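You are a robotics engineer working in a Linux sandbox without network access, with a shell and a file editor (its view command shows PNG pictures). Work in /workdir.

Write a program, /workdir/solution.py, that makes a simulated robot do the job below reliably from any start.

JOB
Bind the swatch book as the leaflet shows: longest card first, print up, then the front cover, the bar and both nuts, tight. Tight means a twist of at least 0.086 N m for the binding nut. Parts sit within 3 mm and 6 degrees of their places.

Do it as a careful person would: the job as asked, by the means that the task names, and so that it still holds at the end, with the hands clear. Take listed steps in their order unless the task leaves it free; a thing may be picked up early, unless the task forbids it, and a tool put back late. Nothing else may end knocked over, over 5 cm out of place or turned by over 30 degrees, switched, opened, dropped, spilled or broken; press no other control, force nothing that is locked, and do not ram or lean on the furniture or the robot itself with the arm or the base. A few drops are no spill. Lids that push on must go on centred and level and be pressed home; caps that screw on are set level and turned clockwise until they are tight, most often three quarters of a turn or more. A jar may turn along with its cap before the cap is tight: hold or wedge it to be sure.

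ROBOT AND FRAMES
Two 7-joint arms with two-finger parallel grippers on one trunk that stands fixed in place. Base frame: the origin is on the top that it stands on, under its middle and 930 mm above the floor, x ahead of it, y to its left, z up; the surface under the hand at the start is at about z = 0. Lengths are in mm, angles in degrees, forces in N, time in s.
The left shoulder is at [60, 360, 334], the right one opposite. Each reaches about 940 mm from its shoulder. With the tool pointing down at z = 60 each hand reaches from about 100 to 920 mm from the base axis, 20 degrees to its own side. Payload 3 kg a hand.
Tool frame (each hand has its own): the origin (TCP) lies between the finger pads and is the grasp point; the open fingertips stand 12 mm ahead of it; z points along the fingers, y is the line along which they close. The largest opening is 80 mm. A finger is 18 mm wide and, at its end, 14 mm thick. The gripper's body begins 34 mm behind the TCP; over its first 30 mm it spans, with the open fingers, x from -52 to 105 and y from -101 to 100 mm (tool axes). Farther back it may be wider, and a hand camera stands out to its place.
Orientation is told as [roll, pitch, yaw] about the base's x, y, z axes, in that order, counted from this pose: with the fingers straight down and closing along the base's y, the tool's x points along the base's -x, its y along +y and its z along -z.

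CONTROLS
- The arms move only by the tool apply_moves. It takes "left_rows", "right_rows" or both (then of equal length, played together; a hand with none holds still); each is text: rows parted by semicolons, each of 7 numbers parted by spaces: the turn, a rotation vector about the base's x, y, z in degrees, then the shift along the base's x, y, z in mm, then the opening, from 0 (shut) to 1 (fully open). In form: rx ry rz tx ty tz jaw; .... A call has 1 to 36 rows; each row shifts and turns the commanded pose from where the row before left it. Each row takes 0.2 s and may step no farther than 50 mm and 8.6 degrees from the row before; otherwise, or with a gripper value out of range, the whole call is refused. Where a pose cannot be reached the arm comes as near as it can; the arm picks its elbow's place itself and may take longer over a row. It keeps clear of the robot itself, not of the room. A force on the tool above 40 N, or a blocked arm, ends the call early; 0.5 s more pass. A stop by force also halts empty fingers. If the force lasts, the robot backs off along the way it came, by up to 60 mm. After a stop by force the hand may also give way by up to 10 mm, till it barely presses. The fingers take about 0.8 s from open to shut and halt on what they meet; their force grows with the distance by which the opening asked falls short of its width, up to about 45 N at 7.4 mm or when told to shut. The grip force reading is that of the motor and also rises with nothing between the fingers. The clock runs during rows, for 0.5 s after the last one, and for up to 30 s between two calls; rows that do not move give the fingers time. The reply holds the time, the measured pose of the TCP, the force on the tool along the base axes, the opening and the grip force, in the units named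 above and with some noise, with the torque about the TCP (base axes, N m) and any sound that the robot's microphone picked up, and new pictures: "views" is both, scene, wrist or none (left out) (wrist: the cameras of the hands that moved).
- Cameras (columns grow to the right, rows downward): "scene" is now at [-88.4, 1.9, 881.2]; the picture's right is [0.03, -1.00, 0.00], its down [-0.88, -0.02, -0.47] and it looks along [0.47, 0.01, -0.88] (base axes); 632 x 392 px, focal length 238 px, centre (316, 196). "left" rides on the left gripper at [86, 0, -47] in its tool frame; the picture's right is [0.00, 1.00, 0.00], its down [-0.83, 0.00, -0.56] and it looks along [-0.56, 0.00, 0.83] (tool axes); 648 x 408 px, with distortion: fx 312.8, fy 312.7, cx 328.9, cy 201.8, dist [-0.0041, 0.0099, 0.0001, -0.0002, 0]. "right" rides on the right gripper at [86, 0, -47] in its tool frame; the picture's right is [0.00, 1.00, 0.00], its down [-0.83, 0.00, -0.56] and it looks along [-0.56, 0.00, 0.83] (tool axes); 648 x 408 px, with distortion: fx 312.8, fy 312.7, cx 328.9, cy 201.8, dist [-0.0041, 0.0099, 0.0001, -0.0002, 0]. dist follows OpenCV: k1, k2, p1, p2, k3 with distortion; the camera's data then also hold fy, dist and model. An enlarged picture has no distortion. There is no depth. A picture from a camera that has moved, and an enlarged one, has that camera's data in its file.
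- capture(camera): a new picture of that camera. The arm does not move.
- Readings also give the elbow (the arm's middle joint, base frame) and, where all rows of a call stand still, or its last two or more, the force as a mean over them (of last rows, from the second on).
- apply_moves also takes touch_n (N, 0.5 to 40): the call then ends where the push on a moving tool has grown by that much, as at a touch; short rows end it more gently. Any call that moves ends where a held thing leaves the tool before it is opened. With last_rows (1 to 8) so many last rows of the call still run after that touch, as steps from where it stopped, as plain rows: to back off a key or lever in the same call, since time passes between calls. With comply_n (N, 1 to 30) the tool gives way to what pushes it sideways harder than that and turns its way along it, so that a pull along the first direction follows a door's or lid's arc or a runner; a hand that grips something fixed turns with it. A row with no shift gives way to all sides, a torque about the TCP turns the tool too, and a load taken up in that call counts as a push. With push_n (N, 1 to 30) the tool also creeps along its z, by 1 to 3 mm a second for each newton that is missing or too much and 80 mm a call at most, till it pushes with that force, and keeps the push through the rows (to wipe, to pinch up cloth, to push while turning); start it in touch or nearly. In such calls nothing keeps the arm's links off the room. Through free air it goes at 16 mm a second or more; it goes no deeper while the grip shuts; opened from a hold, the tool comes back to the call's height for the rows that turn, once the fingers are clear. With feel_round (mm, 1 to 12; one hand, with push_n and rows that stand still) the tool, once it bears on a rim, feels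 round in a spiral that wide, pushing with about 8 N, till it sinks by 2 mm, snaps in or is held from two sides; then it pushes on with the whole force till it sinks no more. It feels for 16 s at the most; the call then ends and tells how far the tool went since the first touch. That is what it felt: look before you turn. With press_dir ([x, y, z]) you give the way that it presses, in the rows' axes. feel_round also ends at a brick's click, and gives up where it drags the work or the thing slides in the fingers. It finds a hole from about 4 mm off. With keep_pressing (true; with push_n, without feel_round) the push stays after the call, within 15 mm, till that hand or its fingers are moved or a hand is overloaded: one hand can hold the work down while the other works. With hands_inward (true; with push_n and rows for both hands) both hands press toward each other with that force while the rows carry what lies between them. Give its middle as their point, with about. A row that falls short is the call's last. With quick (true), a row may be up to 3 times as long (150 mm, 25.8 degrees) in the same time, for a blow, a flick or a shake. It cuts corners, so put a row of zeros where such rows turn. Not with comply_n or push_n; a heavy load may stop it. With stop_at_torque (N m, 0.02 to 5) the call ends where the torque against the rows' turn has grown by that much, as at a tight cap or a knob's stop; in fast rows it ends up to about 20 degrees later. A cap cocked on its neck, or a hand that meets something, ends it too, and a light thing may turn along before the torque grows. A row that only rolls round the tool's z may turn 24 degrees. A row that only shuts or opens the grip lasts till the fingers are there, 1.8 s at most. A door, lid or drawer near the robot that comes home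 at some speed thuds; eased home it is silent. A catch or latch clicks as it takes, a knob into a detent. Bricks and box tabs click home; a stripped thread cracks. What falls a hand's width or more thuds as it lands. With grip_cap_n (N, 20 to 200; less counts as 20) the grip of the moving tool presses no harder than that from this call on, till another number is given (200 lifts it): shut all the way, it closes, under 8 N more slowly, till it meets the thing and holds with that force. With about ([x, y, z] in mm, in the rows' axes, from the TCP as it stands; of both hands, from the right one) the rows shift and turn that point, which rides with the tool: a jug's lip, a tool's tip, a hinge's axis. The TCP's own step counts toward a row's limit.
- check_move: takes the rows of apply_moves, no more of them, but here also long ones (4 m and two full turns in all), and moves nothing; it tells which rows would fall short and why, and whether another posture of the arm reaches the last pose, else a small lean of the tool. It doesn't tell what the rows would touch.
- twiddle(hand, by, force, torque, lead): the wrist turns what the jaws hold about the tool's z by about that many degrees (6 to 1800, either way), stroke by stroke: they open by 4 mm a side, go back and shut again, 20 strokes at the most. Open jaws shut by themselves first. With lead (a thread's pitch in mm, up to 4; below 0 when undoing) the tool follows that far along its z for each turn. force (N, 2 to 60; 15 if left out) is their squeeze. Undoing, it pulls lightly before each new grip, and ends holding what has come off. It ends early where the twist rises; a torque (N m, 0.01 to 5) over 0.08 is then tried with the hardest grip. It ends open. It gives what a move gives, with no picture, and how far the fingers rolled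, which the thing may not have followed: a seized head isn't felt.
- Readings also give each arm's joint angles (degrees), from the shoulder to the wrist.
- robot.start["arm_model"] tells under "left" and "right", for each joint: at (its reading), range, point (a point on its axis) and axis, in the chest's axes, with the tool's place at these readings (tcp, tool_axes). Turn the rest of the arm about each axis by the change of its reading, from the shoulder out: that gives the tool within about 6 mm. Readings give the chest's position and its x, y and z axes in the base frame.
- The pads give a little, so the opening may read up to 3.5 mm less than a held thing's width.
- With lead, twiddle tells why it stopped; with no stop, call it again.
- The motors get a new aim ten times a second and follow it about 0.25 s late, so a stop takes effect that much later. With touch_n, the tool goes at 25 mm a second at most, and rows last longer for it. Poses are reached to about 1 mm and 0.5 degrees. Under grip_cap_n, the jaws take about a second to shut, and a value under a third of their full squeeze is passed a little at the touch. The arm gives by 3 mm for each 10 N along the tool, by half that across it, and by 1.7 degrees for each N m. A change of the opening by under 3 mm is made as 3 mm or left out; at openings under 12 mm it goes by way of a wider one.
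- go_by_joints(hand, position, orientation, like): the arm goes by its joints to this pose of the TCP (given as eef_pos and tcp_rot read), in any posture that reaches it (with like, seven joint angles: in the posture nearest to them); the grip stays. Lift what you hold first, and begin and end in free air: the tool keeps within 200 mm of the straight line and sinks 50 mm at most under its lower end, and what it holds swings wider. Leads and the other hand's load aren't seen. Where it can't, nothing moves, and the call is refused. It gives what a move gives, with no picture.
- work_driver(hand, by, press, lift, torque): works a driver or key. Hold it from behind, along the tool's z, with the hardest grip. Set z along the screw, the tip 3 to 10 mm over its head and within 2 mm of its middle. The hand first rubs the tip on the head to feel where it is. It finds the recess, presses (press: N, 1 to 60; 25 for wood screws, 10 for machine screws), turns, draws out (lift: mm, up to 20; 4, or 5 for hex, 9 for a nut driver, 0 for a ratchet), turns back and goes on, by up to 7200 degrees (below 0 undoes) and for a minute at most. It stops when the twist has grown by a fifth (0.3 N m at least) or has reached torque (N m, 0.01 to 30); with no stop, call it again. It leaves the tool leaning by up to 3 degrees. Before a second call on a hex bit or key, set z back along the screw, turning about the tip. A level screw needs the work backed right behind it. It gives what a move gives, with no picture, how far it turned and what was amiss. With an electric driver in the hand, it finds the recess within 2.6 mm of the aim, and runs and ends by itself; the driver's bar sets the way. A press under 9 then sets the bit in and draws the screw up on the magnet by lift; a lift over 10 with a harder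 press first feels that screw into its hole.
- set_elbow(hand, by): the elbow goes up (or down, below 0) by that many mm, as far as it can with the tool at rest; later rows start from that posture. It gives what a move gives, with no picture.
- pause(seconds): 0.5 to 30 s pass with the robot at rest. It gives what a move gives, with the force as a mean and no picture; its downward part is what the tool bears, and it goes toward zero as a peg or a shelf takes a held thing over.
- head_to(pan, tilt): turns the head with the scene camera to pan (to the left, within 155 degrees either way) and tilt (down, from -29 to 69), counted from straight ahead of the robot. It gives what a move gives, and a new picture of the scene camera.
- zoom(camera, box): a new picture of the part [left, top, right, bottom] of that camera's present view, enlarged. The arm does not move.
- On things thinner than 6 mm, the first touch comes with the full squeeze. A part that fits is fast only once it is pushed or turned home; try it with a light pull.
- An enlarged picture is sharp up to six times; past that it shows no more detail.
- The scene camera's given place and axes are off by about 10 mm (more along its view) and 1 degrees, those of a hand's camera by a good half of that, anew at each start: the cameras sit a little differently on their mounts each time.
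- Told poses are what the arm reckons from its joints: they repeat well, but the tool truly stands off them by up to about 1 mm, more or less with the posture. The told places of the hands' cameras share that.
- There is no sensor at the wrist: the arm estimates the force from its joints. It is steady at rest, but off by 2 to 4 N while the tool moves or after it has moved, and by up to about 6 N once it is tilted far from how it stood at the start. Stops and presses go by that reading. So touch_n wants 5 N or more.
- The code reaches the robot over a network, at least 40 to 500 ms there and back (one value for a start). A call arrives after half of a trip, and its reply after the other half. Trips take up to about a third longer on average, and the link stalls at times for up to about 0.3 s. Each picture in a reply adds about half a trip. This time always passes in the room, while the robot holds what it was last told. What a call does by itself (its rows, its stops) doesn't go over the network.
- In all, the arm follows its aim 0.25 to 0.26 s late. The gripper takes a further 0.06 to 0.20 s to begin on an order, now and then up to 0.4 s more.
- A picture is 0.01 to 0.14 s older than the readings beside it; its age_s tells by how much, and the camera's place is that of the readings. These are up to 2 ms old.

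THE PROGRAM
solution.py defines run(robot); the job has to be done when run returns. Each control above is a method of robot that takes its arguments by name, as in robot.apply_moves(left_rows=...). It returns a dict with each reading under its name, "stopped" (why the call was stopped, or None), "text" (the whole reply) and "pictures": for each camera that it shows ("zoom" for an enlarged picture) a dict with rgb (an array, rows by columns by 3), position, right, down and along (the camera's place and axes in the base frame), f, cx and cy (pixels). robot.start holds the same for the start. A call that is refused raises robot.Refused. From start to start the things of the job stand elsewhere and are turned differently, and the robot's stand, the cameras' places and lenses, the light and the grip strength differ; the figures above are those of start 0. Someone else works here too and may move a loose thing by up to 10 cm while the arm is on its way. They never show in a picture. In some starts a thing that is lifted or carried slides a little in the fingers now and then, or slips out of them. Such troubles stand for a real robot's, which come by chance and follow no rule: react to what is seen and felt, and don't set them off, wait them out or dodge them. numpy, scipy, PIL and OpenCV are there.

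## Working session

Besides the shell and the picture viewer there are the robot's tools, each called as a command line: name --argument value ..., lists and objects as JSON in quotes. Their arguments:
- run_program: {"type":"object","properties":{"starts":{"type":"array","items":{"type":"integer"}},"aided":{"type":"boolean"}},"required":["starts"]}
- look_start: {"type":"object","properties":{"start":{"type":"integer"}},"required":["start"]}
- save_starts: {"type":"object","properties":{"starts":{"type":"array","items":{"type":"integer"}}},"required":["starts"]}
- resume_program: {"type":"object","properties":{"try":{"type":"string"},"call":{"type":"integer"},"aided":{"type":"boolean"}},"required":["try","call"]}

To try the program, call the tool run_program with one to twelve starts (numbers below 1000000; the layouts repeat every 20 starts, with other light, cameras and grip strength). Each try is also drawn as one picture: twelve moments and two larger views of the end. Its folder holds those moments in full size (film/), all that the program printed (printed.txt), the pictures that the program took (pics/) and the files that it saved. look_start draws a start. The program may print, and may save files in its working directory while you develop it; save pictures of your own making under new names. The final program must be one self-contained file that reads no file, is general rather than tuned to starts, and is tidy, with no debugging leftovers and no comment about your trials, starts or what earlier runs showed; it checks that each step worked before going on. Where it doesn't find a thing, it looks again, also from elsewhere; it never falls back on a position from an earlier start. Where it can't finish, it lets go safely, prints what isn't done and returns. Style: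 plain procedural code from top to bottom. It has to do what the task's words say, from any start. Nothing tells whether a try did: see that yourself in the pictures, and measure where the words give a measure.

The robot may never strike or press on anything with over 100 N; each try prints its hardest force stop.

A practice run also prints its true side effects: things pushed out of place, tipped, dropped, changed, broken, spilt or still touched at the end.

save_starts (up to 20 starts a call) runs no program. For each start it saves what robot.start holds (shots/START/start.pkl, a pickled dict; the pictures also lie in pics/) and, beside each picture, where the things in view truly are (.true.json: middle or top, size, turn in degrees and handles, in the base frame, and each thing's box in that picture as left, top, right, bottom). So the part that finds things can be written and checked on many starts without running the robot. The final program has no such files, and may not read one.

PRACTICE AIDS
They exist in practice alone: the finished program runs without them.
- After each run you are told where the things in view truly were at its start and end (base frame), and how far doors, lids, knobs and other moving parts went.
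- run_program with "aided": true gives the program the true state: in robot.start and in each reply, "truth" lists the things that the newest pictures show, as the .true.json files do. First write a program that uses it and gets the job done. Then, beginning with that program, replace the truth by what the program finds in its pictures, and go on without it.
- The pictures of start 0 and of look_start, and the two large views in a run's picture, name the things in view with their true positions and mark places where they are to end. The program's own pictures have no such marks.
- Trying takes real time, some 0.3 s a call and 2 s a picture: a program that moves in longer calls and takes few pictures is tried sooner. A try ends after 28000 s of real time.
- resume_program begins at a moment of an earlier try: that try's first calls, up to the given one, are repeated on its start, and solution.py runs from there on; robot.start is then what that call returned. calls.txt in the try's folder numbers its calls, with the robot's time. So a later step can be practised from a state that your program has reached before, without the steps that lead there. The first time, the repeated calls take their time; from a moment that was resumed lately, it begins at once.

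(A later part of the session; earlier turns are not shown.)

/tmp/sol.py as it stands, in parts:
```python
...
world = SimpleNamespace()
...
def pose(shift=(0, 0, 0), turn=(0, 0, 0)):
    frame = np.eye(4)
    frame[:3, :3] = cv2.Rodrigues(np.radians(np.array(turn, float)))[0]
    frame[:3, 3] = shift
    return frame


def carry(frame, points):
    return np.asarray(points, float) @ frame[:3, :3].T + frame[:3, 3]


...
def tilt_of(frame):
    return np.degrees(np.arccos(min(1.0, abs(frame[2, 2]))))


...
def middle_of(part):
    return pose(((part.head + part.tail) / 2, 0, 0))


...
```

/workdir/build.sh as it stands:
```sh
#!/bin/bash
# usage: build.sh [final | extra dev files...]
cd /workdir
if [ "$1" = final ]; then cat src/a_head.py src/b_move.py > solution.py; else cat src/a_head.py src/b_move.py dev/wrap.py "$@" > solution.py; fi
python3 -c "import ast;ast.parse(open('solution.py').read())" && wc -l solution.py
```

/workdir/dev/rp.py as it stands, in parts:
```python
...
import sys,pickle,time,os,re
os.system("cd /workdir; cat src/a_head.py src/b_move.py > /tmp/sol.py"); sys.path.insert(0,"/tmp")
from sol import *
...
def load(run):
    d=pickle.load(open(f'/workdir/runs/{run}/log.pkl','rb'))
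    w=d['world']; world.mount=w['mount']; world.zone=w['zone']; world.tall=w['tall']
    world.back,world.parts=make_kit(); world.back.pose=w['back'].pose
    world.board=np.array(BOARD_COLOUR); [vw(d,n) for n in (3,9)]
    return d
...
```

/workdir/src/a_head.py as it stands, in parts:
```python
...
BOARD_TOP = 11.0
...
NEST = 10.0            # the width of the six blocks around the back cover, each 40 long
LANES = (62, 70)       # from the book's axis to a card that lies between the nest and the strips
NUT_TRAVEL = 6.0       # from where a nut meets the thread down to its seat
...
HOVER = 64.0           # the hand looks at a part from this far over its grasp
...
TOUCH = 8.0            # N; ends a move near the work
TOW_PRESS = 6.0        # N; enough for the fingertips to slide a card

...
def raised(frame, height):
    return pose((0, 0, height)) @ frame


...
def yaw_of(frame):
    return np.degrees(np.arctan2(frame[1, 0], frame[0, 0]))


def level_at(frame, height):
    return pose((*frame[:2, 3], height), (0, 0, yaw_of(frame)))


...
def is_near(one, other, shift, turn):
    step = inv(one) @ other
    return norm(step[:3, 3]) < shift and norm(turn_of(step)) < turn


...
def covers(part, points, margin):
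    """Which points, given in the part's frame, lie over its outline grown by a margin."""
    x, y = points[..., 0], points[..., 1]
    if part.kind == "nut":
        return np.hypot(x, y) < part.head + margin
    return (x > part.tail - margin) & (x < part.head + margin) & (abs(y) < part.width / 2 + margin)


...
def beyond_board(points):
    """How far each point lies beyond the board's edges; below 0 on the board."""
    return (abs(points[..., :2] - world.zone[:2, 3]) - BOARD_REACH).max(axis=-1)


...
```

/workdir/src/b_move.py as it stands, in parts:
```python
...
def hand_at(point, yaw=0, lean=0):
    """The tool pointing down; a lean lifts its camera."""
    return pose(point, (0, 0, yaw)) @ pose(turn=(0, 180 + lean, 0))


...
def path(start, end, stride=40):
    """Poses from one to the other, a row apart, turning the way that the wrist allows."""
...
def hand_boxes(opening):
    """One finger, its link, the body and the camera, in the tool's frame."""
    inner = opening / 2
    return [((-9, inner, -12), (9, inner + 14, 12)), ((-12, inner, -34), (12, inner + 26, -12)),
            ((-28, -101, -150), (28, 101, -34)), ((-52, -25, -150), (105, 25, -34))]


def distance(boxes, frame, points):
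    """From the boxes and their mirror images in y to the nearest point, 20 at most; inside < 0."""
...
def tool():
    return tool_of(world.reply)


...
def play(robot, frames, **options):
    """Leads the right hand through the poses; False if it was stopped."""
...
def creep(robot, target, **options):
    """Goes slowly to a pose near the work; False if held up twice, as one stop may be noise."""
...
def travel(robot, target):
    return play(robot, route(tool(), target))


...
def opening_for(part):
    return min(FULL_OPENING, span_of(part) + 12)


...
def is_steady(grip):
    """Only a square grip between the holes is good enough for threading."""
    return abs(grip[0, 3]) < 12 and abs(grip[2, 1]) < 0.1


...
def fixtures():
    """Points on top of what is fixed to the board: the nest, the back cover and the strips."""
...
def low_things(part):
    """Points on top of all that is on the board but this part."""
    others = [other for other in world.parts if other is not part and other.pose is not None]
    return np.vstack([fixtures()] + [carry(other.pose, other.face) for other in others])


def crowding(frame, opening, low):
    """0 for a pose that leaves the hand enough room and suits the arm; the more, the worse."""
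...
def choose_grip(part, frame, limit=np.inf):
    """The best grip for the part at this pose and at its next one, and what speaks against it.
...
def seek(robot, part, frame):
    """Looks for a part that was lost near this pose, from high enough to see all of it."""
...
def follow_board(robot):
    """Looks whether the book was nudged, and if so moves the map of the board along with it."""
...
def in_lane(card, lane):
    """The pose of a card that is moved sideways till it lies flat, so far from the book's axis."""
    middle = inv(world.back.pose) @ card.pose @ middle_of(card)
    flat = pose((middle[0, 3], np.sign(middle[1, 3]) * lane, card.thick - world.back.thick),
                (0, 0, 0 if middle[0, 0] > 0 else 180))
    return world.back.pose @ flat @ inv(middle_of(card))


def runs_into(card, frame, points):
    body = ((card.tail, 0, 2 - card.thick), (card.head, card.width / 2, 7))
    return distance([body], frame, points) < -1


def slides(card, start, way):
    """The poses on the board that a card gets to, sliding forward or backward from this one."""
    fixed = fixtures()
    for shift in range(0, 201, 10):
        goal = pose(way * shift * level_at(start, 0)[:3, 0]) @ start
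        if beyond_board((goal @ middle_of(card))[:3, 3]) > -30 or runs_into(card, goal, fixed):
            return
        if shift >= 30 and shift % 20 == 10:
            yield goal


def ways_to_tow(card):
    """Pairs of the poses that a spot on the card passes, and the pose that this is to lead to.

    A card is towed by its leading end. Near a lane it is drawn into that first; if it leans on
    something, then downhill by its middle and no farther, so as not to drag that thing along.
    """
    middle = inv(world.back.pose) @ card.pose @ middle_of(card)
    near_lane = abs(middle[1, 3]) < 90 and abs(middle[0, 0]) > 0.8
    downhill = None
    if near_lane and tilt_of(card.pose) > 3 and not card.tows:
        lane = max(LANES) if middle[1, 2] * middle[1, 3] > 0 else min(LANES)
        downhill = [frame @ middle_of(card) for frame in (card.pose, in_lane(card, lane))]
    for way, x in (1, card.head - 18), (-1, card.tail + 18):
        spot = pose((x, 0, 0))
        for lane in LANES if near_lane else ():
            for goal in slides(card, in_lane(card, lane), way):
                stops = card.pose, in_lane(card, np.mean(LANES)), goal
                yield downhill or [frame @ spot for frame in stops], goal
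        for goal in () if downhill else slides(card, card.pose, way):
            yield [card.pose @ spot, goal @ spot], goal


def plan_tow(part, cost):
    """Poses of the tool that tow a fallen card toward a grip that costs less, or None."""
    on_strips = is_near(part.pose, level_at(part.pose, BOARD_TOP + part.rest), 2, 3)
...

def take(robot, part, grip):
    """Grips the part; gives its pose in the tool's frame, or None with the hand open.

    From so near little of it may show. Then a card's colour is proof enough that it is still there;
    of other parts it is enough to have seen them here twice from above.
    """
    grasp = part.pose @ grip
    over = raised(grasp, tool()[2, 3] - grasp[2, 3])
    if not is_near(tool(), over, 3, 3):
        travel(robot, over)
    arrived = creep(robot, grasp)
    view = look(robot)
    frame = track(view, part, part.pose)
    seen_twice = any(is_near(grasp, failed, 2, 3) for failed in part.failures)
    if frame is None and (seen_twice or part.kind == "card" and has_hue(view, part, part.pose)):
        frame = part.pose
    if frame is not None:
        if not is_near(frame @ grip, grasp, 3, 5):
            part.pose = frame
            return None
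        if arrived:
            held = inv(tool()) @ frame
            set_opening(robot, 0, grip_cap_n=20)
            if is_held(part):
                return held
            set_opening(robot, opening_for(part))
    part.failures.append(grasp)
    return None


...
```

```bash
cd /workdir/runs && f(){ echo == $1; awk '/DROP/{p=1} p' 049_start$1/trace.txt | grep -E "DROPPED|push_n|choose_grip|hunt|track $2|touch_n|grip_cap|measure|place =" | awk '/push_n/{print prev; print} !/touch_n|push_n/{print} {prev=$0}' | sed -E "s/apply_m//; s/\{'touch_n': 8.0\}/touch/; s/\([0-9.]+s\)//; s/  +/ /g" | cut -c1-140; }; f 212 white; f 213 orange; f 206 green | tail -42
```

```text
== 212
DROPPED T[352.0, -49.0, 19.0] -90.0 16 book [371.9 -95.1]
 measure_held None 
 hunt white card [351.3 -48.8 21.7] [-20. -0.1 -0.5] T[352.0, -49.0, 19.0] -90.0 16 
 choose_grip [-0. -0.6 1.7] [20. -0. -0.] cost 22.75 
 track white card [352.2 -49.3 20. ] [-16.4 -0.2 -0.3] T[352.0, -49.0, 19.0] -90.0 16 
 choose_grip [30. -0.9 3.1] [17.4 19.2 5.9] cost 19.92 
#91 156.8 2 touch [352.2, -49.5, 37.9] [0.4, -0.1, -89.7] F [-1.2, -1.5, 1.0] w 0.0 
#92 159.4 10 {'push_n': 6.0} [351.7, -25.2, 27.5] [0.4, -0.1, -89.7] F [-0.3, -0.9, 0.4] w 0.0 
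 hunt white card [352.8 -45.2 14.2] [-0. -0. -1.2] T[352.0, -45.0, 15.0] -91.0 5 
 choose_grip [-84. -0. 10.] [ 0. 0. -0.] cost 13.90 
 track white card [352.6 -44.7 15.4] [-5.3 -0.4 -1.3] T[352.0, -45.0, 15.0] -91.0 5 
 choose_grip [-84. -0.7 7.8] [ 5.3 -0. -0. ] cost 15.37 
#101 180.2 2 touch [399.4, -46.1, 30.8] [-0.1, 0.1, -89.8] F [-2.9, -2.4, 0.5] w 0.0 
#102 186.6 29 {'push_n': 6.0} [488.7, -32.9, 26.1] [-0.1, 0.1, -89.8] F [-3.8, -1.5, 5.9] w 0.0 
 hunt white card [425. -32.3 13.2] [ 0. -0. -2.7] T[425.0, -32.0, 13.0] -93.0 0 
 choose_grip [-27. 0. 10.] [-0. 20. -0.] cost 4.95 
 track white card [425.8 -32.5 13.3] [ 0. -0.1 -2.7] T[425.0, -32.0, 13.0] -93.0 0 
 choose_grip [-27. 0. 10.] [-0. 20. -0.] cost 4.63 
#112 206.1 2 touch [472.7, -34.8, 26.3] [0.0, -0.3, 0.0] F [-3.0, -0.9, 1.0] w 0.0 
#113 209.7 15 {'push_n': 6.0} [502.0, -33.0, 26.2] [0.0, -0.1, 0.0] F [-5.3, 0.3, 7.8] w 0.0 
 hunt white card [449. -31. 13.6] [ 0. -0. -2.7] T[449.0, -31.0, 13.0] -93.0 0 
 choose_grip [-51. 0. 10.] [-0. 20. -0.] cost 4.53 
 track white card [449.5 -31.3 13.2] [ 0. -0.1 -2.7] T[449.0, -31.0, 13.0] -93.0 0 
 choose_grip [-51. 0. 10.] [-0. 20. -0.] cost 4.78 
#122 227.6 2 touch [495.8, -33.3, 26.3] [-0.1, 0.0, 0.0] F [-0.4, 0.6, 1.1] w 0.0 
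#123 231.0 14 {'push_n': 6.0} [525.9, -33.3, 26.1] [0.0, 0.0, 0.1] F [-6.3, -0.9, 6.5] w 0.0 
 hunt white card [472.9 -30.7 13.4] [-0. -0. -2.7] T[473.0, -31.0, 13.0] -93.0 0 
 choose_grip [-75. -0. 10.] [ 0. 20. 0.] cost 3.83 
 track white card [473.3 -30.8 13.3] [-0. -0. -2.8] T[473.0, -31.0, 13.0] -93.0 0 
 choose_grip [-75. -0. 10.] [ 0. 20. 0.] cost 3.96 
#133 251.1 2 touch [426.1, -28.8, 26.8] [0.2, 0.1, -89.9] F [-1.4, -0.1, 1.9] w 0.0 
#134 254.4 14 {'push_n': 6.0} [396.9, -34.2, 26.3] [0.4, 0.2, -90.0] F [1.7, -0.8, 6.4] w 0.0 
 hunt white card [446.3 -34.2 13.3] [ 0. -0. -2.1] T[446.0, -34.0, 13.0] -92.0 0 
 choose_grip [-48. 0. 10.] [-0. 20. -0.] cost 4.62 
 track white card [446.2 -34.3 13.1] [ 0. -0.1 -2. ] T[446.0, -34.0, 13.0] -92.0 0 
 choose_grip [-48. 0. 10.] [-0. 20. -0.] cost 4.79 
#144 276.1 2 touch [398.7, -33.5, 27.0] [-0.1, 0.0, -89.8] F [-0.1, -0.6, 0.8] w 0.0 
#145 279.6 14 {'push_n': 6.0} [370.4, -33.7, 26.3] [0.1, 0.0, -89.7] F [2.1, -0.9, 7.6] w 0.0 
 hunt white card [421.5 -34.1 13.5] [-0. -0. -1.6] T[421.0, -34.0, 13.0] -92.0 0 
 choose_grip [-24. -0. 10.] [ 0. 20. 0.] cost 4.57 
 track white card [421.8 -34.3 13.2] [-0. -0.1 -1.6] T[421.0, -34.0, 13.0] -92.0 0 
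 choose_grip [-24. -0. 10.] [ 0. 20. 0.] cost 4.77 
 track white card [421.4 -34.3 13.4] [ 0. -0.1 -1.6] T[421.0, -34.0, 13.0] -92.0 0 
 choose_grip [-24. -0. 10.] [ 0. 20. 0.] cost 5.77 
 track white card [421.8 -34.1 13.1] [-0. -0.2 -1.6] T[421.0, -34.0, 13.0] -92.0 0 
 choose_grip [-24. -0. 10.] [ 0. 20. 0.] cost 5.84 
 track white card [421.7 -34.2 13.5] [ 0. -0.1 -1.6] T[421.0, -34.0, 13.0] -92.0 0 
 choose_grip [27. -0. 10.] [ -0. 20. 180.] cost 6.82 
 track white card [420.7 -33.8 13.1] [-0. -0.1 -1.6] T[421.0, -34.0, 13.0] -92.0 0 
 choose_grip [-21. -0. 10.] [ 0. 20. 0.] cost 6.31 
 track white card [421.4 -34.4 13.5] [ 0. -0.1 -1.6] T[421.0, -34.0, 13.0] -92.0 0 
 choose_grip [27. -0. 10.] [ -0. 20. 180.] cost 6.56 
 track white card [420.9 -34.1 13.2] [-0. -0.1 -1.6] T[421.0, -34.0, 13.0] -92.0 0 
 choose_grip [27. -0. 10.] [ -0. 20. 180.] cost 6.54 
 track white card [421. -33.8 13.1] [-0. -0.1 -1.9] T[421.0, -34.0, 13.0] -92.0 0 
 choose_grip [24. -0. 10.] [ 0. 20. 0.] cost 6.60 
 track white card [421.6 -34.2 13.1] [ 0. -0.2 -1.6] T[421.0, -34.0, 13.0] -92.0 0 
 choose_grip [21. 0. 10.] [-0. 20. -0.] cost 7.47 
 track white card [421.7 -34. 13.6] [ 0. -0.2 -1.6] T[421.0, -34.0, 13.0] -92.0 0 
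 choose_grip [27. 0. 10.] [ 0. 20. -180.] cost 7.77 
 track white card [420.9 -33.9 13.2] [ 0. -0.1 -1.6] T[421.0, -34.0, 13.0] -92.0 0 
 choose_grip [-21. 0. 10.] [-0. 20. -0.] cost 7.21 
 place =========== white card False book [371.9 -95.1 15. ] [ 0. 0. -0.] 
== 213
DROPPED T[355.0, -34.0, 24.0] -90.0 28 book [372. 4.7]
 measure_held None 
 hunt orange card [355. -34.9 23.9] [28.2 -0.4 -0.1] T[355.0, -34.0, 24.0] -90.0 28 
 choose_grip [-64.1 -0.6 -1.2] [-28.2 0. 0. ] cost 51.04 
 track orange card [356.2 -34.9 24.1] [28.2 -0.4 -0.1] T[355.0, -34.0, 24.0] -90.0 28 
 choose_grip [28.9 -0.6 -1.2] [-28.2 -0. 0. ] cost 50.79 
#125 212.2 2 touch [355.6, -34.7, 45.6] [0.2, 0.3, 89.6] F [2.0, -0.8, -2.7] w 0.0 
#126 215.3 12 {'push_n': 6.0} [355.3, -65.1, 29.2] [0.2, 0.3, 89.6] F [1.5, -1.0, -0.9] w 0.0 
 hunt orange card [356.9 -40.5 21.6] [20. 0.1 -0.2] T[356.0, -40.0, 22.0] -90.0 24 
 choose_grip [-61. 0.6 1.7] [-20. 0. 0.] cost 34.21 
 track orange card [357.1 -41.3 22.6] [23.5 -0.6 0.2] T[356.0, -40.0, 22.0] -90.0 24 
 choose_grip [-61.1 0.2 0.4] [-23.5 -0. 0. ] cost 38.75 
#135 237.9 2 touch [393.7, -41.6, 42.8] [0.0, 0.0, 89.7] F [-0.1, -0.5, -0.3] w 0.0 
#136 242.9 22 {'push_n': 6.0} [442.9, -65.5, 26.5] [0.1, -0.2, 89.4] F [-2.3, -1.3, 4.4] w 0.0 
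 hunt orange card [397.4 -46.5 14.6] [0. 0. 1.3] T[397.0, -46.0, 15.0] -88.0 5 
 choose_grip [11. 0. 10.] [-0.1 20. -0. ] cost 2.64 
 track orange card [396.8 -46.3 15.2] [ 0.1 -0. 1.4] T[397.0, -46.0, 15.0] -88.0 5 
 choose_grip [11. 0. 10.] [-0.1 20. -0. ] cost 2.28 
 track orange card [396.5 -46.7 15.7] [ 5.6 -0.1 1.4] T[397.0, -46.0, 15.0] -88.0 5 
 choose_grip [11. 0.7 7.6] [-5.9 19.9 -2. ] cost 4.10 
 track orange card [396.5 -46.8 15.8] [ 5.6 -0.1 1.4] T[397.0, -46.0, 15.0] -88.0 5 
 choose_grip [11. 0.7 7.6] [-5.9 19.9 -2. ] cost 4.06 
#150 272.2 2 touch [359.9, -47.3, 30.1] [0.3, 0.1, 89.8] F [0.2, -0.8, -1.7] w 0.0 
#151 280.1 36 {'push_n': 6.0} [231.0, -63.9, 26.2] [0.0, 0.0, 89.8] F [5.0, -0.3, 6.1] w 0.0 
 hunt orange card [275.3 -59.3 13.7] [-0. -0. 1.3] T[275.0, -59.0, 13.0] -88.0 0 
 choose_grip [-10. -0. 10.] [ -0. 20. 180.] cost 19.07 
 track orange card [274.4 -59.2 13.6] [-0. 0. 1.3] T[275.0, -59.0, 13.0] -88.0 0 
 choose_grip [-10. -0. 10.] [ -0. 20. 180.] cost 18.81 
#161 310.1 2 touch [311.8, -58.5, 28.3] [0.1, 0.2, -0.2] F [1.2, 1.5, -1.6] w 0.0 
#162 317.5 34 {'push_n': 6.0} [441.3, -66.2, 25.9] [0.1, 0.2, -0.2] F [-2.8, 0.1, 3.9] w 0.0 
 hunt orange card [402.1 -65.7 13.6] [ 0. -0.1 0.5] T[402.0, -65.0, 13.0] -89.0 0 
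 choose_grip [ 5. 0. 10.] [-0. 20. -0.] cost 3.21 
 track orange card [401.9 -65.5 13.5] [ 0. -0.2 0.6] T[402.0, -65.0, 13.0] -89.0 0 
 choose_grip [ 5. 0. 10.] [-0. 20. -0.] cost 3.26 
#171 334.7 2 touch [438.9, -64.7, 27.6] [-0.1, 0.1, -0.1] F [-0.7, 0.1, 0.5] w 0.0 
#172 340.6 26 {'push_n': 6.0} [527.5, -57.7, 26.0] [0.4, 0.1, -0.2] F [-0.7, -0.4, 5.6] w 0.0 
 hunt orange card [483.9 -61.5 13.7] [ 0. -0. 4.4] T[484.0, -61.0, 13.0] -85.0 0 
 choose_grip [17. 0. 9.8] [-0. 0. 0.] cost 1.35 
 track orange card [483.8 -61.5 13.6] [ 0. -0.1 4.4] T[484.0, -61.0, 13.0] -85.0 0 
 choose_grip [20. 0. 9.8] [-0. -0. -0.] cost 1.35 
 track orange card [483.7 -61.2 13.8] [-0. -0.1 4.4] T[484.0, -61.0, 13.0] -85.0 0 
#184 360.8 1 {'grip_cap_n': 20} [520.7, -58.4, 23.9] [-0.1, -0.1, 4.2] F [0.5, -1.1, -0.4] w 47.0 
 measure_held [20.2 -0.1 9.9] [-0.1 -0. 0.3] 
 hunt orange card [ 459.6 -186. 21.7] [-0. -0. 0.1] T[459.0, -185.0, 21.0] -90.0 0 
 choose_grip [10. -0. 4.] [ 0. -0. -0.] cost 0.00 
 track orange card [ 459.3 -185.9 21.6] [-0. -0.1 0.1] T[459.0, -185.0, 21.0] -90.0 0 
 choose_grip [10. -0. 4.] [ 0. -0. 0.] cost 0.00 
 track orange card [ 459.1 -185.9 22.3] [ 0. -0.1 0.1] T[459.0, -185.0, 21.0] -90.0 0 
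#198 387.2 1 {'grip_cap_n': 20} [486.0, -186.0, 26.0] [0.0, -0.2, -0.1] F [1.3, 0.5, -1.4] w 47.4 
 measure_held [10. -0.1 3.5] [-0.1 0. -0.2] 
 measure_held [10.1 -0. 3.4] [-0. -0.1 -0.1] 
 measure_held [10.1 -0. 3.4] [-0. -0.1 -0.1] 
 choose_grip [10. 0. 9.4] [ 0. -0. -0.] cost 0.45 
 track orange card [354.8 4.7 32.3] [-0. -0. -0.5] T[355.0, 5.0, 31.0] -90.0 0 
 place =========== orange card True book [372. 4.7 15. ] [ 0. 0. -0.3] 
#136 261.3 9 {'push_n': 6.0} [327.6, -56.4, 33.3] [-0.1, -0.2, 89.7] F [0.1, 0.5, 1.3] w 0.0 
 hunt green card [328.7 -72.2 21.3] [-20. -0.2 -5. ] T[329.0, -73.0, 20.0] -95.0 18 
 choose_grip [-94. -0.6 1.7] [20. 0. -0.] cost 15.63 
 track green card [328.5 -72.2 21.5] [-19.9 -0.2 -5.1] T[329.0, -73.0, 20.0] -95.0 18 
 choose_grip [-94. -0.6 1.7] [19.9 -0. -0. ] cost 15.37 
#145 280.8 2 touch [276.4, -67.2, 40.2] [-0.1, -0.1, -0.2] F [-1.1, 0.5, 1.9] w 0.0 
#146 285.1 19 {'push_n': 6.0} [227.8, -65.2, 32.6] [-0.1, -0.1, -0.2] F [-1.1, 0.4, 4.3] w 0.0 
 hunt green card [292.2 -71. 21.4] [-19.9 -0.1 -1.6] T[293.0, -72.0, 19.0] -91.0 16 
 choose_grip [-94. -0.6 1.7] [19.9 -0. -0. ] cost 15.32 
 track green card [291.2 -70.8 21.6] [-19.9 -0. -1.5] T[293.0, -72.0, 19.0] -91.0 16 
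 choose_grip [-94. -0.6 1.7] [19.9 0. -0. ] cost 15.05 
#155 305.6 2 touch [239.7, -69.2, 41.2] [-0.2, 0.1, 90.0] F [0.2, 0.0, 3.1] w 0.0 
#156 309.2 15 {'push_n': 6.0} [209.5, -65.5, 31.2] [-0.3, 0.1, 90.0] F [-1.7, 0.5, 3.4] w 0.0 
 hunt green card [281.9 -72.1 21.2] [-19.9 -0.5 -1.3] T[283.0, -73.0, 19.0] -91.0 16 
 choose_grip [-94.1 -0.6 1.7] [19.9 0. -0. ] cost 4.19 
 track green card [282.3 -72.8 21. ] [-16.1 0.1 -1.1] T[283.0, -73.0, 19.0] -91.0 16 
 choose_grip [-94. -0.7 2.4] [16.1 -0. -0. ] cost 1.07 
 track green card None T[282.0, -71.0, 22.0] -92.0 24 
 choose_grip [-94. -0.7 2.4] [-16.1 -0. 180. ] cost 1.08 
 track green card [283. -70.1 19.9] [-16. 0.3 -0. ] T[283.0, -70.0, 19.0] -90.0 15 
 choose_grip [-94. -0.9 3.2] [-16. 0. 180.] cost 1.12 
 track green card [282.1 -69.2 22.7] [-22.4 -0.1 -0.4] T[282.0, -69.0, 22.0] -90.0 22 
 choose_grip [-94. -0.3 0.8] [-22.4 -0. 180. ] cost 6.01 
 track green card [283.1 -68.5 20.1] [-13.5 -0.4 0.8] T[283.0, -69.0, 18.0] -89.0 14 
 choose_grip [-94. -0.9 3.8] [-13.5 -0. 180. ] cost 1.07 
 track green card [282.6 -66.8 17.3] [-9.6 0.2 0.7] T[283.0, -67.0, 17.0] -89.0 10 
 choose_grip [-94. -0.9 3.8] [13.5 -0. -0. ] cost 2.06 
 track green card [283. -66.7 17.6] [-9.5 -0.2 0.7] T[283.0, -67.0, 17.0] -89.0 10 
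 choose_grip [-94. -1. 5.9] [ 9.5 0. -0. ] cost 2.28 
 track green card None T[283.0, -67.0, 17.0] -89.0 10 
 choose_grip [-94. -1. 5.9] [ -9.5 0. 180. ] cost 2.29 
 track green card [282.6 -66.8 17.5] [-9.5 -0.2 0.6] T[283.0, -67.0, 17.0] -89.0 10 
 choose_grip [-94. -1. 5.9] [ -9.5 -0. 180. ] cost 2.31 
 track green card [282.6 -66.9 17.7] [-9.6 0.1 0.6] T[283.0, -67.0, 17.0] -89.0 10 
 choose_grip [-94. -1. 5.9] [ 9.5 -0. -0. ] cost 3.30 
 track green card [282.6 -66.5 17.7] [-9.5 -0.2 0.6] T[283.0, -67.0, 17.0] -89.0 10 
 choose_grip [-94. -1. 5.9] [ 9.5 0. -0. ] cost 3.11 
 track green card None T[283.0, -67.0, 17.0] -89.0 10 
 choose_grip [-94. -1. 5.9] [ -9.5 0. 180. ] cost 3.12 
 track green card [282.7 -66.7 17.6] [-9.5 -0.1 0.8] T[283.0, -67.0, 17.0] -89.0 10 
 choose_grip [-94. -1. 5.9] [ -9.5 0. 180. ] cost 3.10 
 place =========== green card False book [372.2 4.7 15. ] [ 0. 0. -0.1] 
```

```bash
cd /workdir/runs && grep -A60 '^#153 ' 049_start212/trace.txt | sed -E "s/apply_m//; s/\{'touch_n': 8.0\}/touch/; s/\([0-9.]+s\)//; s/  +/ /g" | cut -c1-170 | head -50; cd /workdir; cat > dev/t_212.py <<'E'
import sys; sys.path.insert(0,'/workdir/dev')
from rp import *
d=load('049_start212'); w=d['world']
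for p,q in zip(world.parts,w['parts']): p.pose,p.home,p.done=q.pose,q.home,q.done
g=world.parts[3]; low=low_things(g); B=world.back.pose
for p in world.parts: print(p.name,(inv(B)@p.pose@middle_of(p))[:3,3])
for lane in (62,66,70):
  for x in range(30,131,10):
    f=B@pose((x,lane,-1))@inv(middle_of(g)); gr,c=choose_grip(g,f); st=f@gr; bx=hand_boxes(60)
    print(lane,x,round(c,1),(inv(B)@st)[:3,3].round(0),round(tilt_of(gr)),'tall',round(distance(bx,st,world.tall)),'low',round(distance(bx[1:],st,low),1),'posts',round(distance(bx,st,carry(B,world.back.posts)),1), 'steady',is_steady(gr))
E
OMP_NUM_THREADS=1 python3 dev/t_212.py
```

```text
#153 293.5 1 {'views': 'wrist'} [424.4, -34.8, 88.0] [0.3, 20.1, -1.8] F [-1.4, -2.1, -2.2] w 60.2 
 track white card [421.8 -34.3 13.2] [-0. -0.1 -1.6] T[421.0, -34.0, 13.0] -92.0 0 
 choose_grip [-24. -0. 10.] [ 0. 20. 0.] cost 4.77 
#154 297.0 2 touch [425.3, -33.7, 28.0] [-0.2, 19.8, -1.4] F [-0.8, -1.1, 0.4] w 60.0 stopped in row 2 (right hand): the force on the tool changed by as much as was asked
#155 298.0 1 touch [425.3, -33.6, 28.0] [-0.1, 19.8, -1.4] F [-0.7, -1.8, -0.4] w 60.0 stopped in row 1 (right hand): the force on the tool changed by as much as was aske
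#156 298.8 1 {'views': 'wrist'} [425.3, -33.6, 28.0] [-0.2, 19.8, -1.4] F [-0.5, -1.5, -0.7] w 60.2 
 track white card [421.4 -34.3 13.4] [ 0. -0.1 -1.6] T[421.0, -34.0, 13.0] -92.0 0 
 choose_grip [-24. -0. 10.] [ 0. 20. 0.] cost 5.77 
#157 300.3 4 [424.7, -34.1, 87.3] [-0.1, 19.6, -2.0] F [-1.9, -2.2, -1.8] w 60.2 
#158 301.1 1 {'views': 'wrist'} [424.6, -34.3, 87.3] [-0.1, 19.6, -1.9] F [-1.7, -1.7, -1.2] w 60.2 
 track white card [421.8 -34.1 13.1] [-0. -0.2 -1.6] T[421.0, -34.0, 13.0] -92.0 0 
 choose_grip [-24. -0. 10.] [ 0. 20. 0.] cost 5.84 
#159 304.6 2 touch [425.6, -34.3, 28.0] [0.0, 20.0, -1.5] F [-1.9, -1.8, -2.8] w 60.0 stopped in row 2 (right hand): the force on the tool changed by as much as was asked
#160 305.6 1 touch [425.6, -34.0, 27.9] [0.0, 20.0, -1.5] F [-1.1, -0.8, -1.3] w 60.0 stopped in row 1 (right hand): the force on the tool changed by as much as was asked
#161 306.4 1 {'views': 'wrist'} [425.6, -34.0, 28.0] [0.0, 20.0, -1.5] F [-1.1, -0.5, -1.5] w 60.2 
 track white card [421.7 -34.2 13.5] [ 0. -0.1 -1.6] T[421.0, -34.0, 13.0] -92.0 0 
 choose_grip [27. -0. 10.] [ -0. 20. 180.] cost 6.82 
#162 312.3 26 [475.1, -36.7, 87.6] [-0.1, 20.5, 178.5] F [0.6, -1.3, 0.3] w 60.2 
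#163 313.1 1 {'views': 'wrist'} [475.2, -36.8, 87.4] [-0.2, 20.5, 178.2] F [0.9, -1.4, 0.3] w 60.2 
 track white card [420.7 -33.8 13.1] [-0. -0.1 -1.6] T[421.0, -34.0, 13.0] -92.0 0 
 choose_grip [-21. -0. 10.] [ 0. 20. 0.] cost 6.31 
#164 318.4 23 [427.1, -34.7, 87.6] [0.0, 19.7, -1.5] F [-0.7, -0.8, -2.9] w 60.2 
#165 321.8 2 touch [426.5, -33.8, 27.1] [0.3, 19.7, -1.5] F [-0.3, 0.3, -1.9] w 60.2 stopped in row 2 (right hand): the force on the tool changed by as much as was asked;
#166 322.8 1 touch [427.3, -34.4, 25.8] [0.3, 19.7, -1.5] F [0.7, -1.8, 1.3] w 60.2 stopped in row 1 (right hand): the force on the tool changed by as much as was asked; 
#167 323.6 1 {'views': 'wrist'} [427.2, -34.3, 25.8] [0.3, 19.7, -1.5] F [0.9, -1.9, 1.3] w 60.2 
 track white card [421.4 -34.4 13.5] [ 0. -0.1 -1.6] T[421.0, -34.0, 13.0] -92.0 0 
 choose_grip [27. -0. 10.] [ -0. 20. 180.] cost 6.56 
#168 329.6 26 [475.4, -33.6, 87.9] [-0.2, 20.2, 178.7] F [0.6, -0.4, -0.2] w 60.2 
#169 330.3 1 {'views': 'wrist'} [475.2, -33.4, 87.9] [-0.2, 20.1, 178.5] F [-1.0, -1.3, -0.9] w 60.2 
 track white card [420.9 -34.1 13.2] [-0. -0.1 -1.6] T[421.0, -34.0, 13.0] -92.0 0 
 choose_grip [27. -0. 10.] [ -0. 20. 180.] cost 6.54 
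#170 333.8 2 touch [475.1, -35.6, 28.5] [-0.4, 20.1, 178.5] F [-0.6, -1.1, 2.2] w 60.2 stopped in row 2 (right hand): the force on the tool changed by as much as was aske
#171 334.9 1 touch [474.9, -35.6, 28.6] [-0.1, 20.2, 178.3] F [-2.8, 1.8, 0.6] w 60.2 stopped in row 1 (right hand): the force on the tool changed by as much as was asked
#172 335.6 1 {'views': 'wrist'} [475.0, -35.6, 28.7] [0.0, 20.2, 178.3] F [-2.1, 1.7, 0.0] w 60.2 
 track white card [421. -33.8 13.1] [-0. -0.1 -1.9] T[421.0, -34.0, 13.0] -92.0 0 
 choose_grip [24. -0. 10.] [ 0. 20. 0.] cost 6.60 
#173 341.6 26 [472.3, -36.0, 87.0] [-0.1, 19.8, -1.7] F [-1.2, -2.0, -0.3] w 60.2 
#174 342.4 1 {'views': 'wrist'} [472.4, -36.1, 87.0] [-0.1, 19.8, -1.4] F [-1.4, -2.1, -0.4] w 60.2 
 track white card [421.6 -34.2 13.1] [ 0. -0.2 -1.6] T[421.0, -34.0, 13.0] -92.0 0 
 choose_grip [21. 0. 10.] [-0. 20. -0.] cost 7.47 
#175 345.9 2 touch [469.6, -35.0, 29.1] [-0.2, 19.9, -2.0] F [-1.1, -0.5, 0.2] w 60.0 stopped in row 2 (right hand): the force on the tool changed by as much as was asked
#176 347.0 1 touch [470.6, -34.8, 29.2] [-0.1, 19.7, -1.5] F [-1.9, -0.4, 0.0] w 60.0 stopped in row 1 (right hand): the force on the tool changed by as much as was asked
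#177 347.7 1 {'views': 'wrist'} [470.7, -34.8, 29.3] [0.0, 19.7, -1.5] F [-2.1, -0.7, -0.3] w 60.0 
 track white card [421.7 -34. 13.6] [ 0. -0.2 -1.6] T[421.0, -34.0, 13.0] -92.0 0 
 choose_grip [27. 0. 10.] [ 0. 20. -180.] cost 7.77 
#178 353.7 26 [474.2, -35.5, 86.9] [0.3, 20.7, 178.5] F [-1.0, 0.3, -0.3] w 60.2 
#179 354.5 1 {'views': 'wrist'} [474.2, -35.5, 86.9] [0.2, 20.6, 178.3] F [-0.9, 0.1, -0.2] w 60.2 
 track white card [420.9 -33.9 13.2] [ 0. -0.1 -1.6] T[421.0, -34.0, 13.0] -92.0 0 
 choose_grip [-21. 0. 10.] [-0. 20. -0.] cost 7.21 
 place =========== white card False book [371.9 -95.1 15. ] [ 0. 0. -0.] 
red card [-42.02  -0.22   2.54]
blue card [-37.36   0.24   5.35]
green card [-31.81  -0.05   8.61]
white card [48.91 61.19 -1.83]
purple card [-76.83 112.02   7.  ]
orange card [  87.81 -189.61    7.  ]
yellow card [ 92.82 189.94   7.  ]
front cover [ -91.7  -111.68    7.  ]
bar [77.91  0.14  4.  ]
outer nut [137.57  24.68   8.  ]
inner nut [136.11 -32.32   8.  ]
62 30 2.9 [54. 62.  9.] 20 tall 20 low 12.2 posts 14.9 steady True
62 40 5.7 [52. 62.  9.] 20 tall 20 low 12.2 posts 13.2 steady False
62 50 1.4 [101.  62.   8.] 0 tall 20 low 16.5 posts 20.0 steady False
62 60 1.4 [102.  62.   8.] 0 tall 20 low 16.5 posts 20.0 steady False
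62 70 0.8 [100.  62.   8.] 0 tall 20 low 16.5 posts 20.0 steady True
62 80 0.8 [101.  62.   8.] 0 tall 20 low 16.5 posts 20.0 steady True
62 90 1.3 [102.  62.   8.] 0 tall 20 low 16.5 posts 20.0 steady False
62 100 1.3 [100.  62.   8.] 0 tall 20 low 16.5 posts 20.0 steady False
62 110 1.2 [101.  62.   8.] 0 tall 20 low 16.5 posts 20.0 steady False
62 120 1.2 [102.  62.   8.] 0 tall 20 low 16.5 posts 20.0 steady False
62 130 0.8 [160.  62.   8.] 0 tall 19 low 12.5 posts 20.0 steady True
66 30 2.9 [54. 66.  9.] 20 tall 20 low 12.2 posts 14.9 steady True
66 40 4.1 [55. 66.  8.] 0 tall 20 low 12.5 posts 0.5 steady True
66 50 1.4 [101.  66.   8.] 0 tall 20 low 16.5 posts 20.0 steady False
66 60 1.4 [102.  66.   8.] 0 tall 20 low 16.5 posts 20.0 steady False
66 70 0.8 [100.  66.   8.] 0 tall 20 low 16.5 posts 20.0 steady True
66 80 0.8 [101.  66.   8.] 0 tall 20 low 16.5 posts 20.0 steady True
66 90 1.3 [102.  66.   8.] 0 tall 20 low 16.5 posts 20.0 steady False
66 100 1.3 [100.  66.   8.] 0 tall 20 low 16.5 posts 20.0 steady False
66 110 1.2 [101.  66.   8.] 0 tall 20 low 16.5 posts 20.0 steady False
66 120 1.2 [102.  66.   8.] 0 tall 20 low 16.5 posts 20.0 steady False
66 130 0.8 [160.  66.   8.] 0 tall 19 low 12.5 posts 20.0 steady True
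70 30 2.9 [54. 70.  9.] 20 tall 20 low 12.2 posts 14.9 steady True
70 40 4.1 [55. 70.  8.] 0 tall 20 low 12.5 posts 0.5 steady True
70 50 1.4 [101.  70.   8.] 0 tall 20 low 16.5 posts 20.0 steady False
70 60 1.4 [102.  70.   8.] 0 tall 20 low 16.5 posts 20.0 steady False
70 70 0.8 [100.  70.   8.] 0 tall 20 low 16.5 posts 20.0 steady True
70 80 0.8 [101.  70.   8.] 0 tall 20 low 16.5 posts 20.0 steady True
70 90 1.3 [102.  70.   8.] 0 tall 20 low 16.5 posts 20.0 steady False
70 100 1.3 [100.  70.   8.] 0 tall 20 low 16.5 posts 20.0 steady False
70 110 1.2 [101.  70.   8.] 0 tall 20 low 16.5 posts 20.0 steady False
70 120 1.2 [102.  70.   8.] 0 tall 20 low 16.5 posts 20.0 steady False
70 130 0.8 [160.  70.   8.] 0 tall 19 low 12.5 posts 20.0 steady True
```

```bash
cd /workdir && export OMP_NUM_THREADS=1 && python3 - <<'E'
a=open('src/a_head.py').read(); b=open('src/b_move.py').read()
def rep(s,old,new):
    assert s.count(old)==1,(s.count(old),old); return s.replace(old,new)
def between(s,start,end,new):
    i=s.index(start); j=s.index(end,i); return s[:i]+new+s[j:]
a=rep(a,'TOW_PRESS = 6.0 ','TOW_PRESS = 8.0 ')
a=rep(a,'LANES = (62, 70)       #','LANES = (63, 70)       #')
b=between(b,'def runs_into(','def take(','''def runs_into(card, frame, points):
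    body = ((card.tail, 0, 2 - card.thick), (card.head, card.width / 2, 99))
    return distance([body], frame, points) < -1


def slides(card, start, way):
    """The poses that a card gets to, sliding forward or backward from this one.

    It stays on the board and stops short of the nuts, which it would push over the edge.
    """
    nuts = [part for part in world.parts if part.kind == "nut" and part.pose is not None]
    barriers = np.vstack([fixtures()] + [carry(part.pose, part.face) for part in nuts])
    for shift in range(0, 201, 10):
        goal = pose(way * shift * level_at(start, 0)[:3, 0]) @ start
        if beyond_board((goal @ middle_of(card))[:3, 3]) > -30 or runs_into(card, goal, barriers):
            return
        if shift >= 30 and shift % 20 == 10:
            yield goal


def ways_to_tow(card):
    """Pairs of the poses that a spot at the card's leading end passes, and the card's last pose.

    Near a lane, that end is first drawn into it; slantwise if the card leans on something.
    """
    middle = inv(world.back.pose) @ card.pose @ middle_of(card)
    near_lane = abs(middle[1, 3]) < 90 and abs(middle[0, 0]) > 0.8
    for way, x in (1, card.head - 18), (-1, card.tail + 18):
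        spot = pose((x, 0, 0))
        for lane in LANES if near_lane else ():
            entry = in_lane(card, np.mean(LANES))
            if tilt_of(card.pose) > 3:
                entry = in_lane(card, lane) @ pose((22 * way, 0, 0))
            for goal in slides(card, in_lane(card, lane), way):
                yield [card.pose @ spot, entry @ spot, goal @ spot], goal
        for goal in slides(card, card.pose, way):
            yield [card.pose @ spot, goal @ spot], goal


def tow_stroke(part, spots, low):
    """The best poses of the tool for pressing on these spots, and what speaks against them."""
    strokes = [[hand_at(spot[:3, 3] + (0, 0, 12), yaw_of(spots[-1]) + turn) for spot in spots]
               for turn in (0, 90, 180, 270)]
    costs = [sum(crowding(frame, 0, low) - min(0, distance(hand_boxes(0), frame, low))
                 for frame in stroke) for stroke in strokes]
    stroke, first = strokes[np.argmin(costs)], spots[0][:3, 3]
    waiting = [other for other in world.parts
               if other is not part and other.pose is not None and not other.done]
    dragged = sum(covers(other, carry(inv(other.pose), first), 18) for other in waiting)
    repeated = sum(is_near(stroke[0], earlier, 12, 181) for earlier in part.tows)
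    return stroke, min(costs) + 2.5 * (dragged + repeated)


def plan_tow(part, cost):
    """Poses of the tool that tow a fallen card to a grip that costs less, even askew; or None."""
    on_strips = is_near(part.pose, level_at(part.pose, BOARD_TOP + part.rest), 2, 3)
    if part.kind != "card" or tilt_of(part.pose) > 35 or cost < (7 if on_strips else 2.5):
        return None
    low, best = low_things(part), None
    for spots, goal in ways_to_tow(part):
        stroke, effort = tow_stroke(part, spots, low)
        effort += norm((goal - part.pose)[:3, 3]) / 200 + 2 * runs_into(part, goal, low)
        if effort + 0.7 < cost:
            effort += np.mean([choose_grip(part, goal @ pose(turn=(0, 0, turn)), 2 * cost)[1]
                               for turn in (-2, 2)])
            if effort < cost:
                cost, best = effort, stroke
    return best


def tow(robot, part, stroke):
    """Makes the stroke with shut fingers pressed on the card, and looks where it has got to."""
    part.tows.append(stroke[0])
    world.opening = 0
    travel(robot, raised(stroke[0], HOVER))
    creep(robot, raised(stroke[0], 2 + 14 * np.tan(np.radians(tilt_of(part.pose)))))
    play(robot, [tool()] * 4, push_n=5)
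    for stop in stroke[1:]:
        for _ in range(2):
            leg = path(tool(), raised(stop, tool()[2, 3] - stop[2, 3]), stride=6)
            if play(robot, [tool()] * 2 + leg, push_n=TOW_PRESS):
                break
    moved = pose((tool() - stroke[0])[:3, 3])
    creep(robot, raised(tool(), HOVER))
    world.opening = opening_for(part)
    follow_board(robot)
    seek(robot, part, moved @ part.pose)


''')
open('src/a_head.py','w').write(a); open('src/b_move.py','w').write(b)
E
awk 'length>100{print FILENAME": "FNR}' src/a_head.py src/b_move.py
cat > dev/t_195.py <<'E'
import sys; sys.path.insert(0,'/workdir/dev')
from rp import *
for run,k,undo,at in (('047_start195',2,[3],None),('047_start193',2,[],None),('047_start196',3,[4],None),('049_start212',3,[],None),('049_start212',3,[],((-19,50,0.4),(-5.3,0,-1.3))),('049_start206',2,[7],((-43,-80,7),(-20,0,-5))),('049_start213',5,[],((-16,-40,9),(28,0,0))),('049_start213',5,[],((30,-70,-1),(0,0,0))),('049_start214',2,[],((-40,-63,-1),(0,0,-2)))):
    d=load(run); w=d['world']
    for p,q in zip(world.parts,w['parts']): p.pose,p.home,p.done=q.pose,q.home,q.done
    for u in undo: p=world.parts[u]; p.pose=p.home@inv(middle_of(p)); p.done=False
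    g=world.parts[k]; g.done=False
    if at: g.pose=world.back.pose@pose(*at)@inv(middle_of(g))
    c=choose_grip(g,g.pose)[1]
    for n in range(2):
        t=time.process_time(); s=plan_tow(g,c)
        print(run,(inv(world.back.pose)@g.pose@middle_of(g))[:3,3],round(yaw_of(g.pose)),round(c,1),None if s is None else [carry(inv(world.back.pose),f[:3,3]).round(0).tolist() for f in s],round(time.process_time()-t,1))
        if s: g.tows.append(s[0])
E
python3 dev/t_195.py & python3 dev/t_fall.py 044_start187 2 6 > /tmp/f1.txt; wait; cat /tmp/f1.txt
```

```text
047_start195 [-26.14 -63.22  -0.63] -2 11.5 [[26.0, -65.0, 11.0], [96.0, -68.0, 11.0]] 1.5
047_start195 [-26.14 -63.22  -0.63] -2 11.5 [[26.0, -65.0, 11.0], [96.0, -68.0, 11.0]] 1.5
047_start193 [-81.46 -64.39  -1.07] 2 12.3 [[-30.0, -62.0, 11.0], [-29.0, -66.0, 11.0], [81.0, -70.0, 11.0]] 2.3
047_start193 [-81.46 -64.39  -1.07] 2 12.3 [[-30.0, -62.0, 11.0], [-29.0, -66.0, 11.0], [81.0, -70.0, 11.0]] 2.7
047_start196 [-18.98  65.07  -1.64] 7 9.6 [[-66.0, 60.0, 10.0], [-66.0, 67.0, 11.0], [-156.0, 63.0, 11.0]] 1.3
047_start196 [-18.98  65.07  -1.64] 7 9.6 [[28.0, 71.0, 10.0], [97.0, 79.0, 10.0]] 1.0
049_start212 [48.91 61.19 -1.83] -2 4.2 [[96.0, 60.0, 10.0], [96.0, 66.0, 11.0], [166.0, 63.0, 11.0]] 1.7
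049_start212 [48.91 61.19 -1.83] -2 4.2 [[96.0, 60.0, 10.0], [96.0, 66.0, 11.0], [166.0, 63.0, 11.0]] 2.4
049_start212 [-19.   50.    0.4] -1 15.0 [[-66.0, 51.0, 12.0], [-88.0, 63.0, 11.0], [-156.0, 63.0, 11.0]] 1.7
049_start212 [-19.   50.    0.4] -1 15.0 [[28.0, 49.0, 12.0], [50.0, 70.0, 11.0], [98.0, 70.0, 11.0]] 1.3
049_start206 [-43. -80.   7.] -5 15.9 [[9.0, -84.0, 20.0], [31.0, -70.0, 11.0], [79.0, -70.0, 11.0]] 3.5
049_start206 [-43. -80.   7.] -5 15.9 [[-95.0, -76.0, 18.0], [-117.0, -63.0, 11.0], [-145.0, -63.0, 11.0]] 4.2
049_start213 [-16. -40.   9.] 0 50.2 [[21.0, -40.0, 21.0], [43.0, -70.0, 11.0], [71.0, -70.0, 11.0]] 2.4
049_start213 [-16. -40.   9.] 0 50.2 [[21.0, -40.0, 21.0], [43.0, -70.0, 11.0], [71.0, -70.0, 11.0]] 3.0
049_start213 [ 30. -70.  -1.] 0 2.8 [[67.0, -70.0, 11.0], [67.0, -66.0, 11.0], [157.0, -70.0, 11.0]] 1.2
049_start213 [ 30. -70.  -1.] 0 2.8 [[-7.0, -70.0, 11.0], [-7.0, -66.0, 11.0], [-157.0, -63.0, 11.0]] 1.1
049_start214 [-40. -63.  -1.] -2 12.5 [[-92.0, -61.0, 11.0], [-92.0, -66.0, 11.0], [-162.0, -63.0, 11.0]] 1.9
049_start214 [-40. -63.  -1.] -2 12.5 [[12.0, -65.0, 11.0], [122.0, -69.0, 11.0]] 1.5
red card     0.52 [  9. -53.   1.] [ 6.  0. -2.] cost 5.0 tow [[71.0, -55.0], [93.0, -70.0], [101.0, -70.0]] 0.8s
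blue card    0.68 [-47.  57.   1.] [-5. -0. -2.] cost 10.7 tow [[-104.0, 59.0], [-154.0, 61.0]] 2.0s
blue card    0.85 [-38.  28.   5.] [-11.   1.   5.] cost 5.4 tow [[-95.0, 23.0], [-164.0, 16.0]] 2.2s
green card   0.58 [-47. -78.   7.] [-18.   0.  -4.] cost 13.7 tow [[5.0, -81.0], [27.0, -63.0], [75.0, -63.0]] 1.0s
green card   0.82 [-43. -43.   5.] [12. -1.  5.] cost 11.2 tow [[9.0, -38.0], [31.0, -63.0], [79.0, -63.0]] 0.8s
white card   0.66 [ 9. 42.  7.] [-18.   0.  -3.] cost 9.3 tow [[-38.0, 45.0], [-60.0, 63.0], [-148.0, 63.0]] 2.0s
white card   0.70 [ 8. 32.  9.] [-22.   0.   1.] cost 18.8 tow [[-39.0, 32.0], [-61.0, 63.0], [-149.0, 63.0]] 2.0s
white card   0.95 [-24.  28.  10.] [-25.   0.   0.] cost 34.7 tow [[-71.0, 28.0], [-93.0, 63.0], [-161.0, 63.0]] 1.4s
purple card  0.41 [-49.  64.   1.] [-4.  0.  4.] cost 15.3 tow [[-91.0, 61.0], [-113.0, 70.0], [-141.0, 70.0]] 1.9s
purple card  0.55 [-50.  52.   8.] [-15.  -2.  -8.] cost 13.1 tow [[-91.0, 58.0], [-141.0, 65.0]] 1.9s
purple card  0.77 [-32.  29.  23.] [-26. -12.  -4.] cost 34.2 tow [[-73.0, 32.0], [-96.0, 70.0], [-144.0, 70.0]] 2.3s
purple card  0.88 [-24.  31.  12.] [-28.   0.   0.] cost 41.2 tow [[-66.0, 31.0], [-88.0, 70.0], [-136.0, 70.0]] 1.9s
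orange card  0.80 [  5. -41.  11.] [24.  1. -3.] cost 20.3 tow [[42.0, -43.0], [64.0, -63.0], [72.0, -63.0]] 1.0s
orange card  0.92 [ -8. -35.  12.] [29. -1.  1.] cost 26.9 tow [[29.0, -34.0], [51.0, -63.0], [79.0, -63.0]] 0.9s
yellow card  0.02 [ 87. 188.   7.] [ 0.  0. -4.] cost 2.9 iffy  0.1s
yellow card  0.77 [11. 40. 13.] [-28.   2.   3.] cost 31.7 tow [[43.0, 42.0], [65.0, 63.0], [73.0, 63.0]] 2.2s
yellow card  0.89 [-3. 39. 13.] [-28.   2.   4.] cost 48.1 tow [[29.0, 41.0], [51.0, 63.0], [59.0, 63.0]] 2.2s
front cover  0.28 [-68. -84.   4.] [-13.   0.   5.] cost 2.8 tow [[-41.0, -82.0], [-19.0, -63.0], [89.0, -63.0]] 2.3s
front cover  0.49 [-47. -60.   1.] [ 5.  0. -4.] cost 23.4 tow [[-21.0, -62.0], [2.0, -63.0], [90.0, -63.0]] 2.6s
front cover  0.53 [-47. -54.   2.] [ 5. -1.  6.] cost 21.0 tow [[-20.0, -51.0], [2.0, -63.0], [90.0, -63.0]] 2.3s
front cover  0.75 [-25. -46.  13.] [28. -1.  2.] cost 50.3 tow [[2.0, -45.0], [24.0, -63.0], [72.0, -63.0]] 1.6s
front cover  0.95 [-15. -44.  13.] [29. -2.  3.] cost 53.7 tow [[12.0, -43.0], [34.0, -63.0], [82.0, -63.0]] 1.8s
{'grip': 26, 'tow': 21, 'iffy': 1, 'none': 0}
```

```bash
cd /workdir && cat runs/044_start187/printed.txt; tail -12 runs/044_start187/calls.txt; wc -l runs/044_start187/calls.txt; grep -h "refused" runs/*/printed.txt | sort | uniq -c; grep -c twiddle runs/044_*/calls.txt; grep -B1 twiddle runs/044_start187/calls.txt | head -20; ./build.sh dev/drops2.py
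```

```text
The robot refused a call: the controller broke the call off; the robot may have moved
Not done: outer nut, inner nut
209 387.2 s apply_moves
210 388.1 s apply_moves
211 391.5 s apply_moves
212 453.8 s twiddle
213 457.4 s apply_moves
214 458.3 s apply_moves
215 461.7 s apply_moves
216 523.8 s twiddle
217 527.5 s apply_moves
218 528.5 s apply_moves
219 532.0 s apply_moves
220 590.9 s apply_moves
220 runs/044_start187/calls.txt
      7   refused far it found no way there; nothing moved
      3   refused nolike it found no way there; nothing moved
     10   refused over it found no way there; nothing moved
     10   refused same it found no way there; nothing moved
      1 The robot refused a call: the controller broke the call off; the robot may have moved
runs/044_start180/calls.txt:0
runs/044_start181/calls.txt:0
runs/044_start182/calls.txt:8
runs/044_start183/calls.txt:8
runs/044_start184/calls.txt:8
runs/044_start185/calls.txt:8
runs/044_start186/calls.txt:8
runs/044_start187/calls.txt:2
runs/044_start188/calls.txt:8
runs/044_start189/calls.txt:8
runs/044_start190/calls.txt:8
runs/044_start191/calls.txt:0
211 391.5 s apply_moves
212 453.8 s twiddle
--
215 461.7 s apply_moves
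216 523.8 s twiddle
1376 solution.py
```

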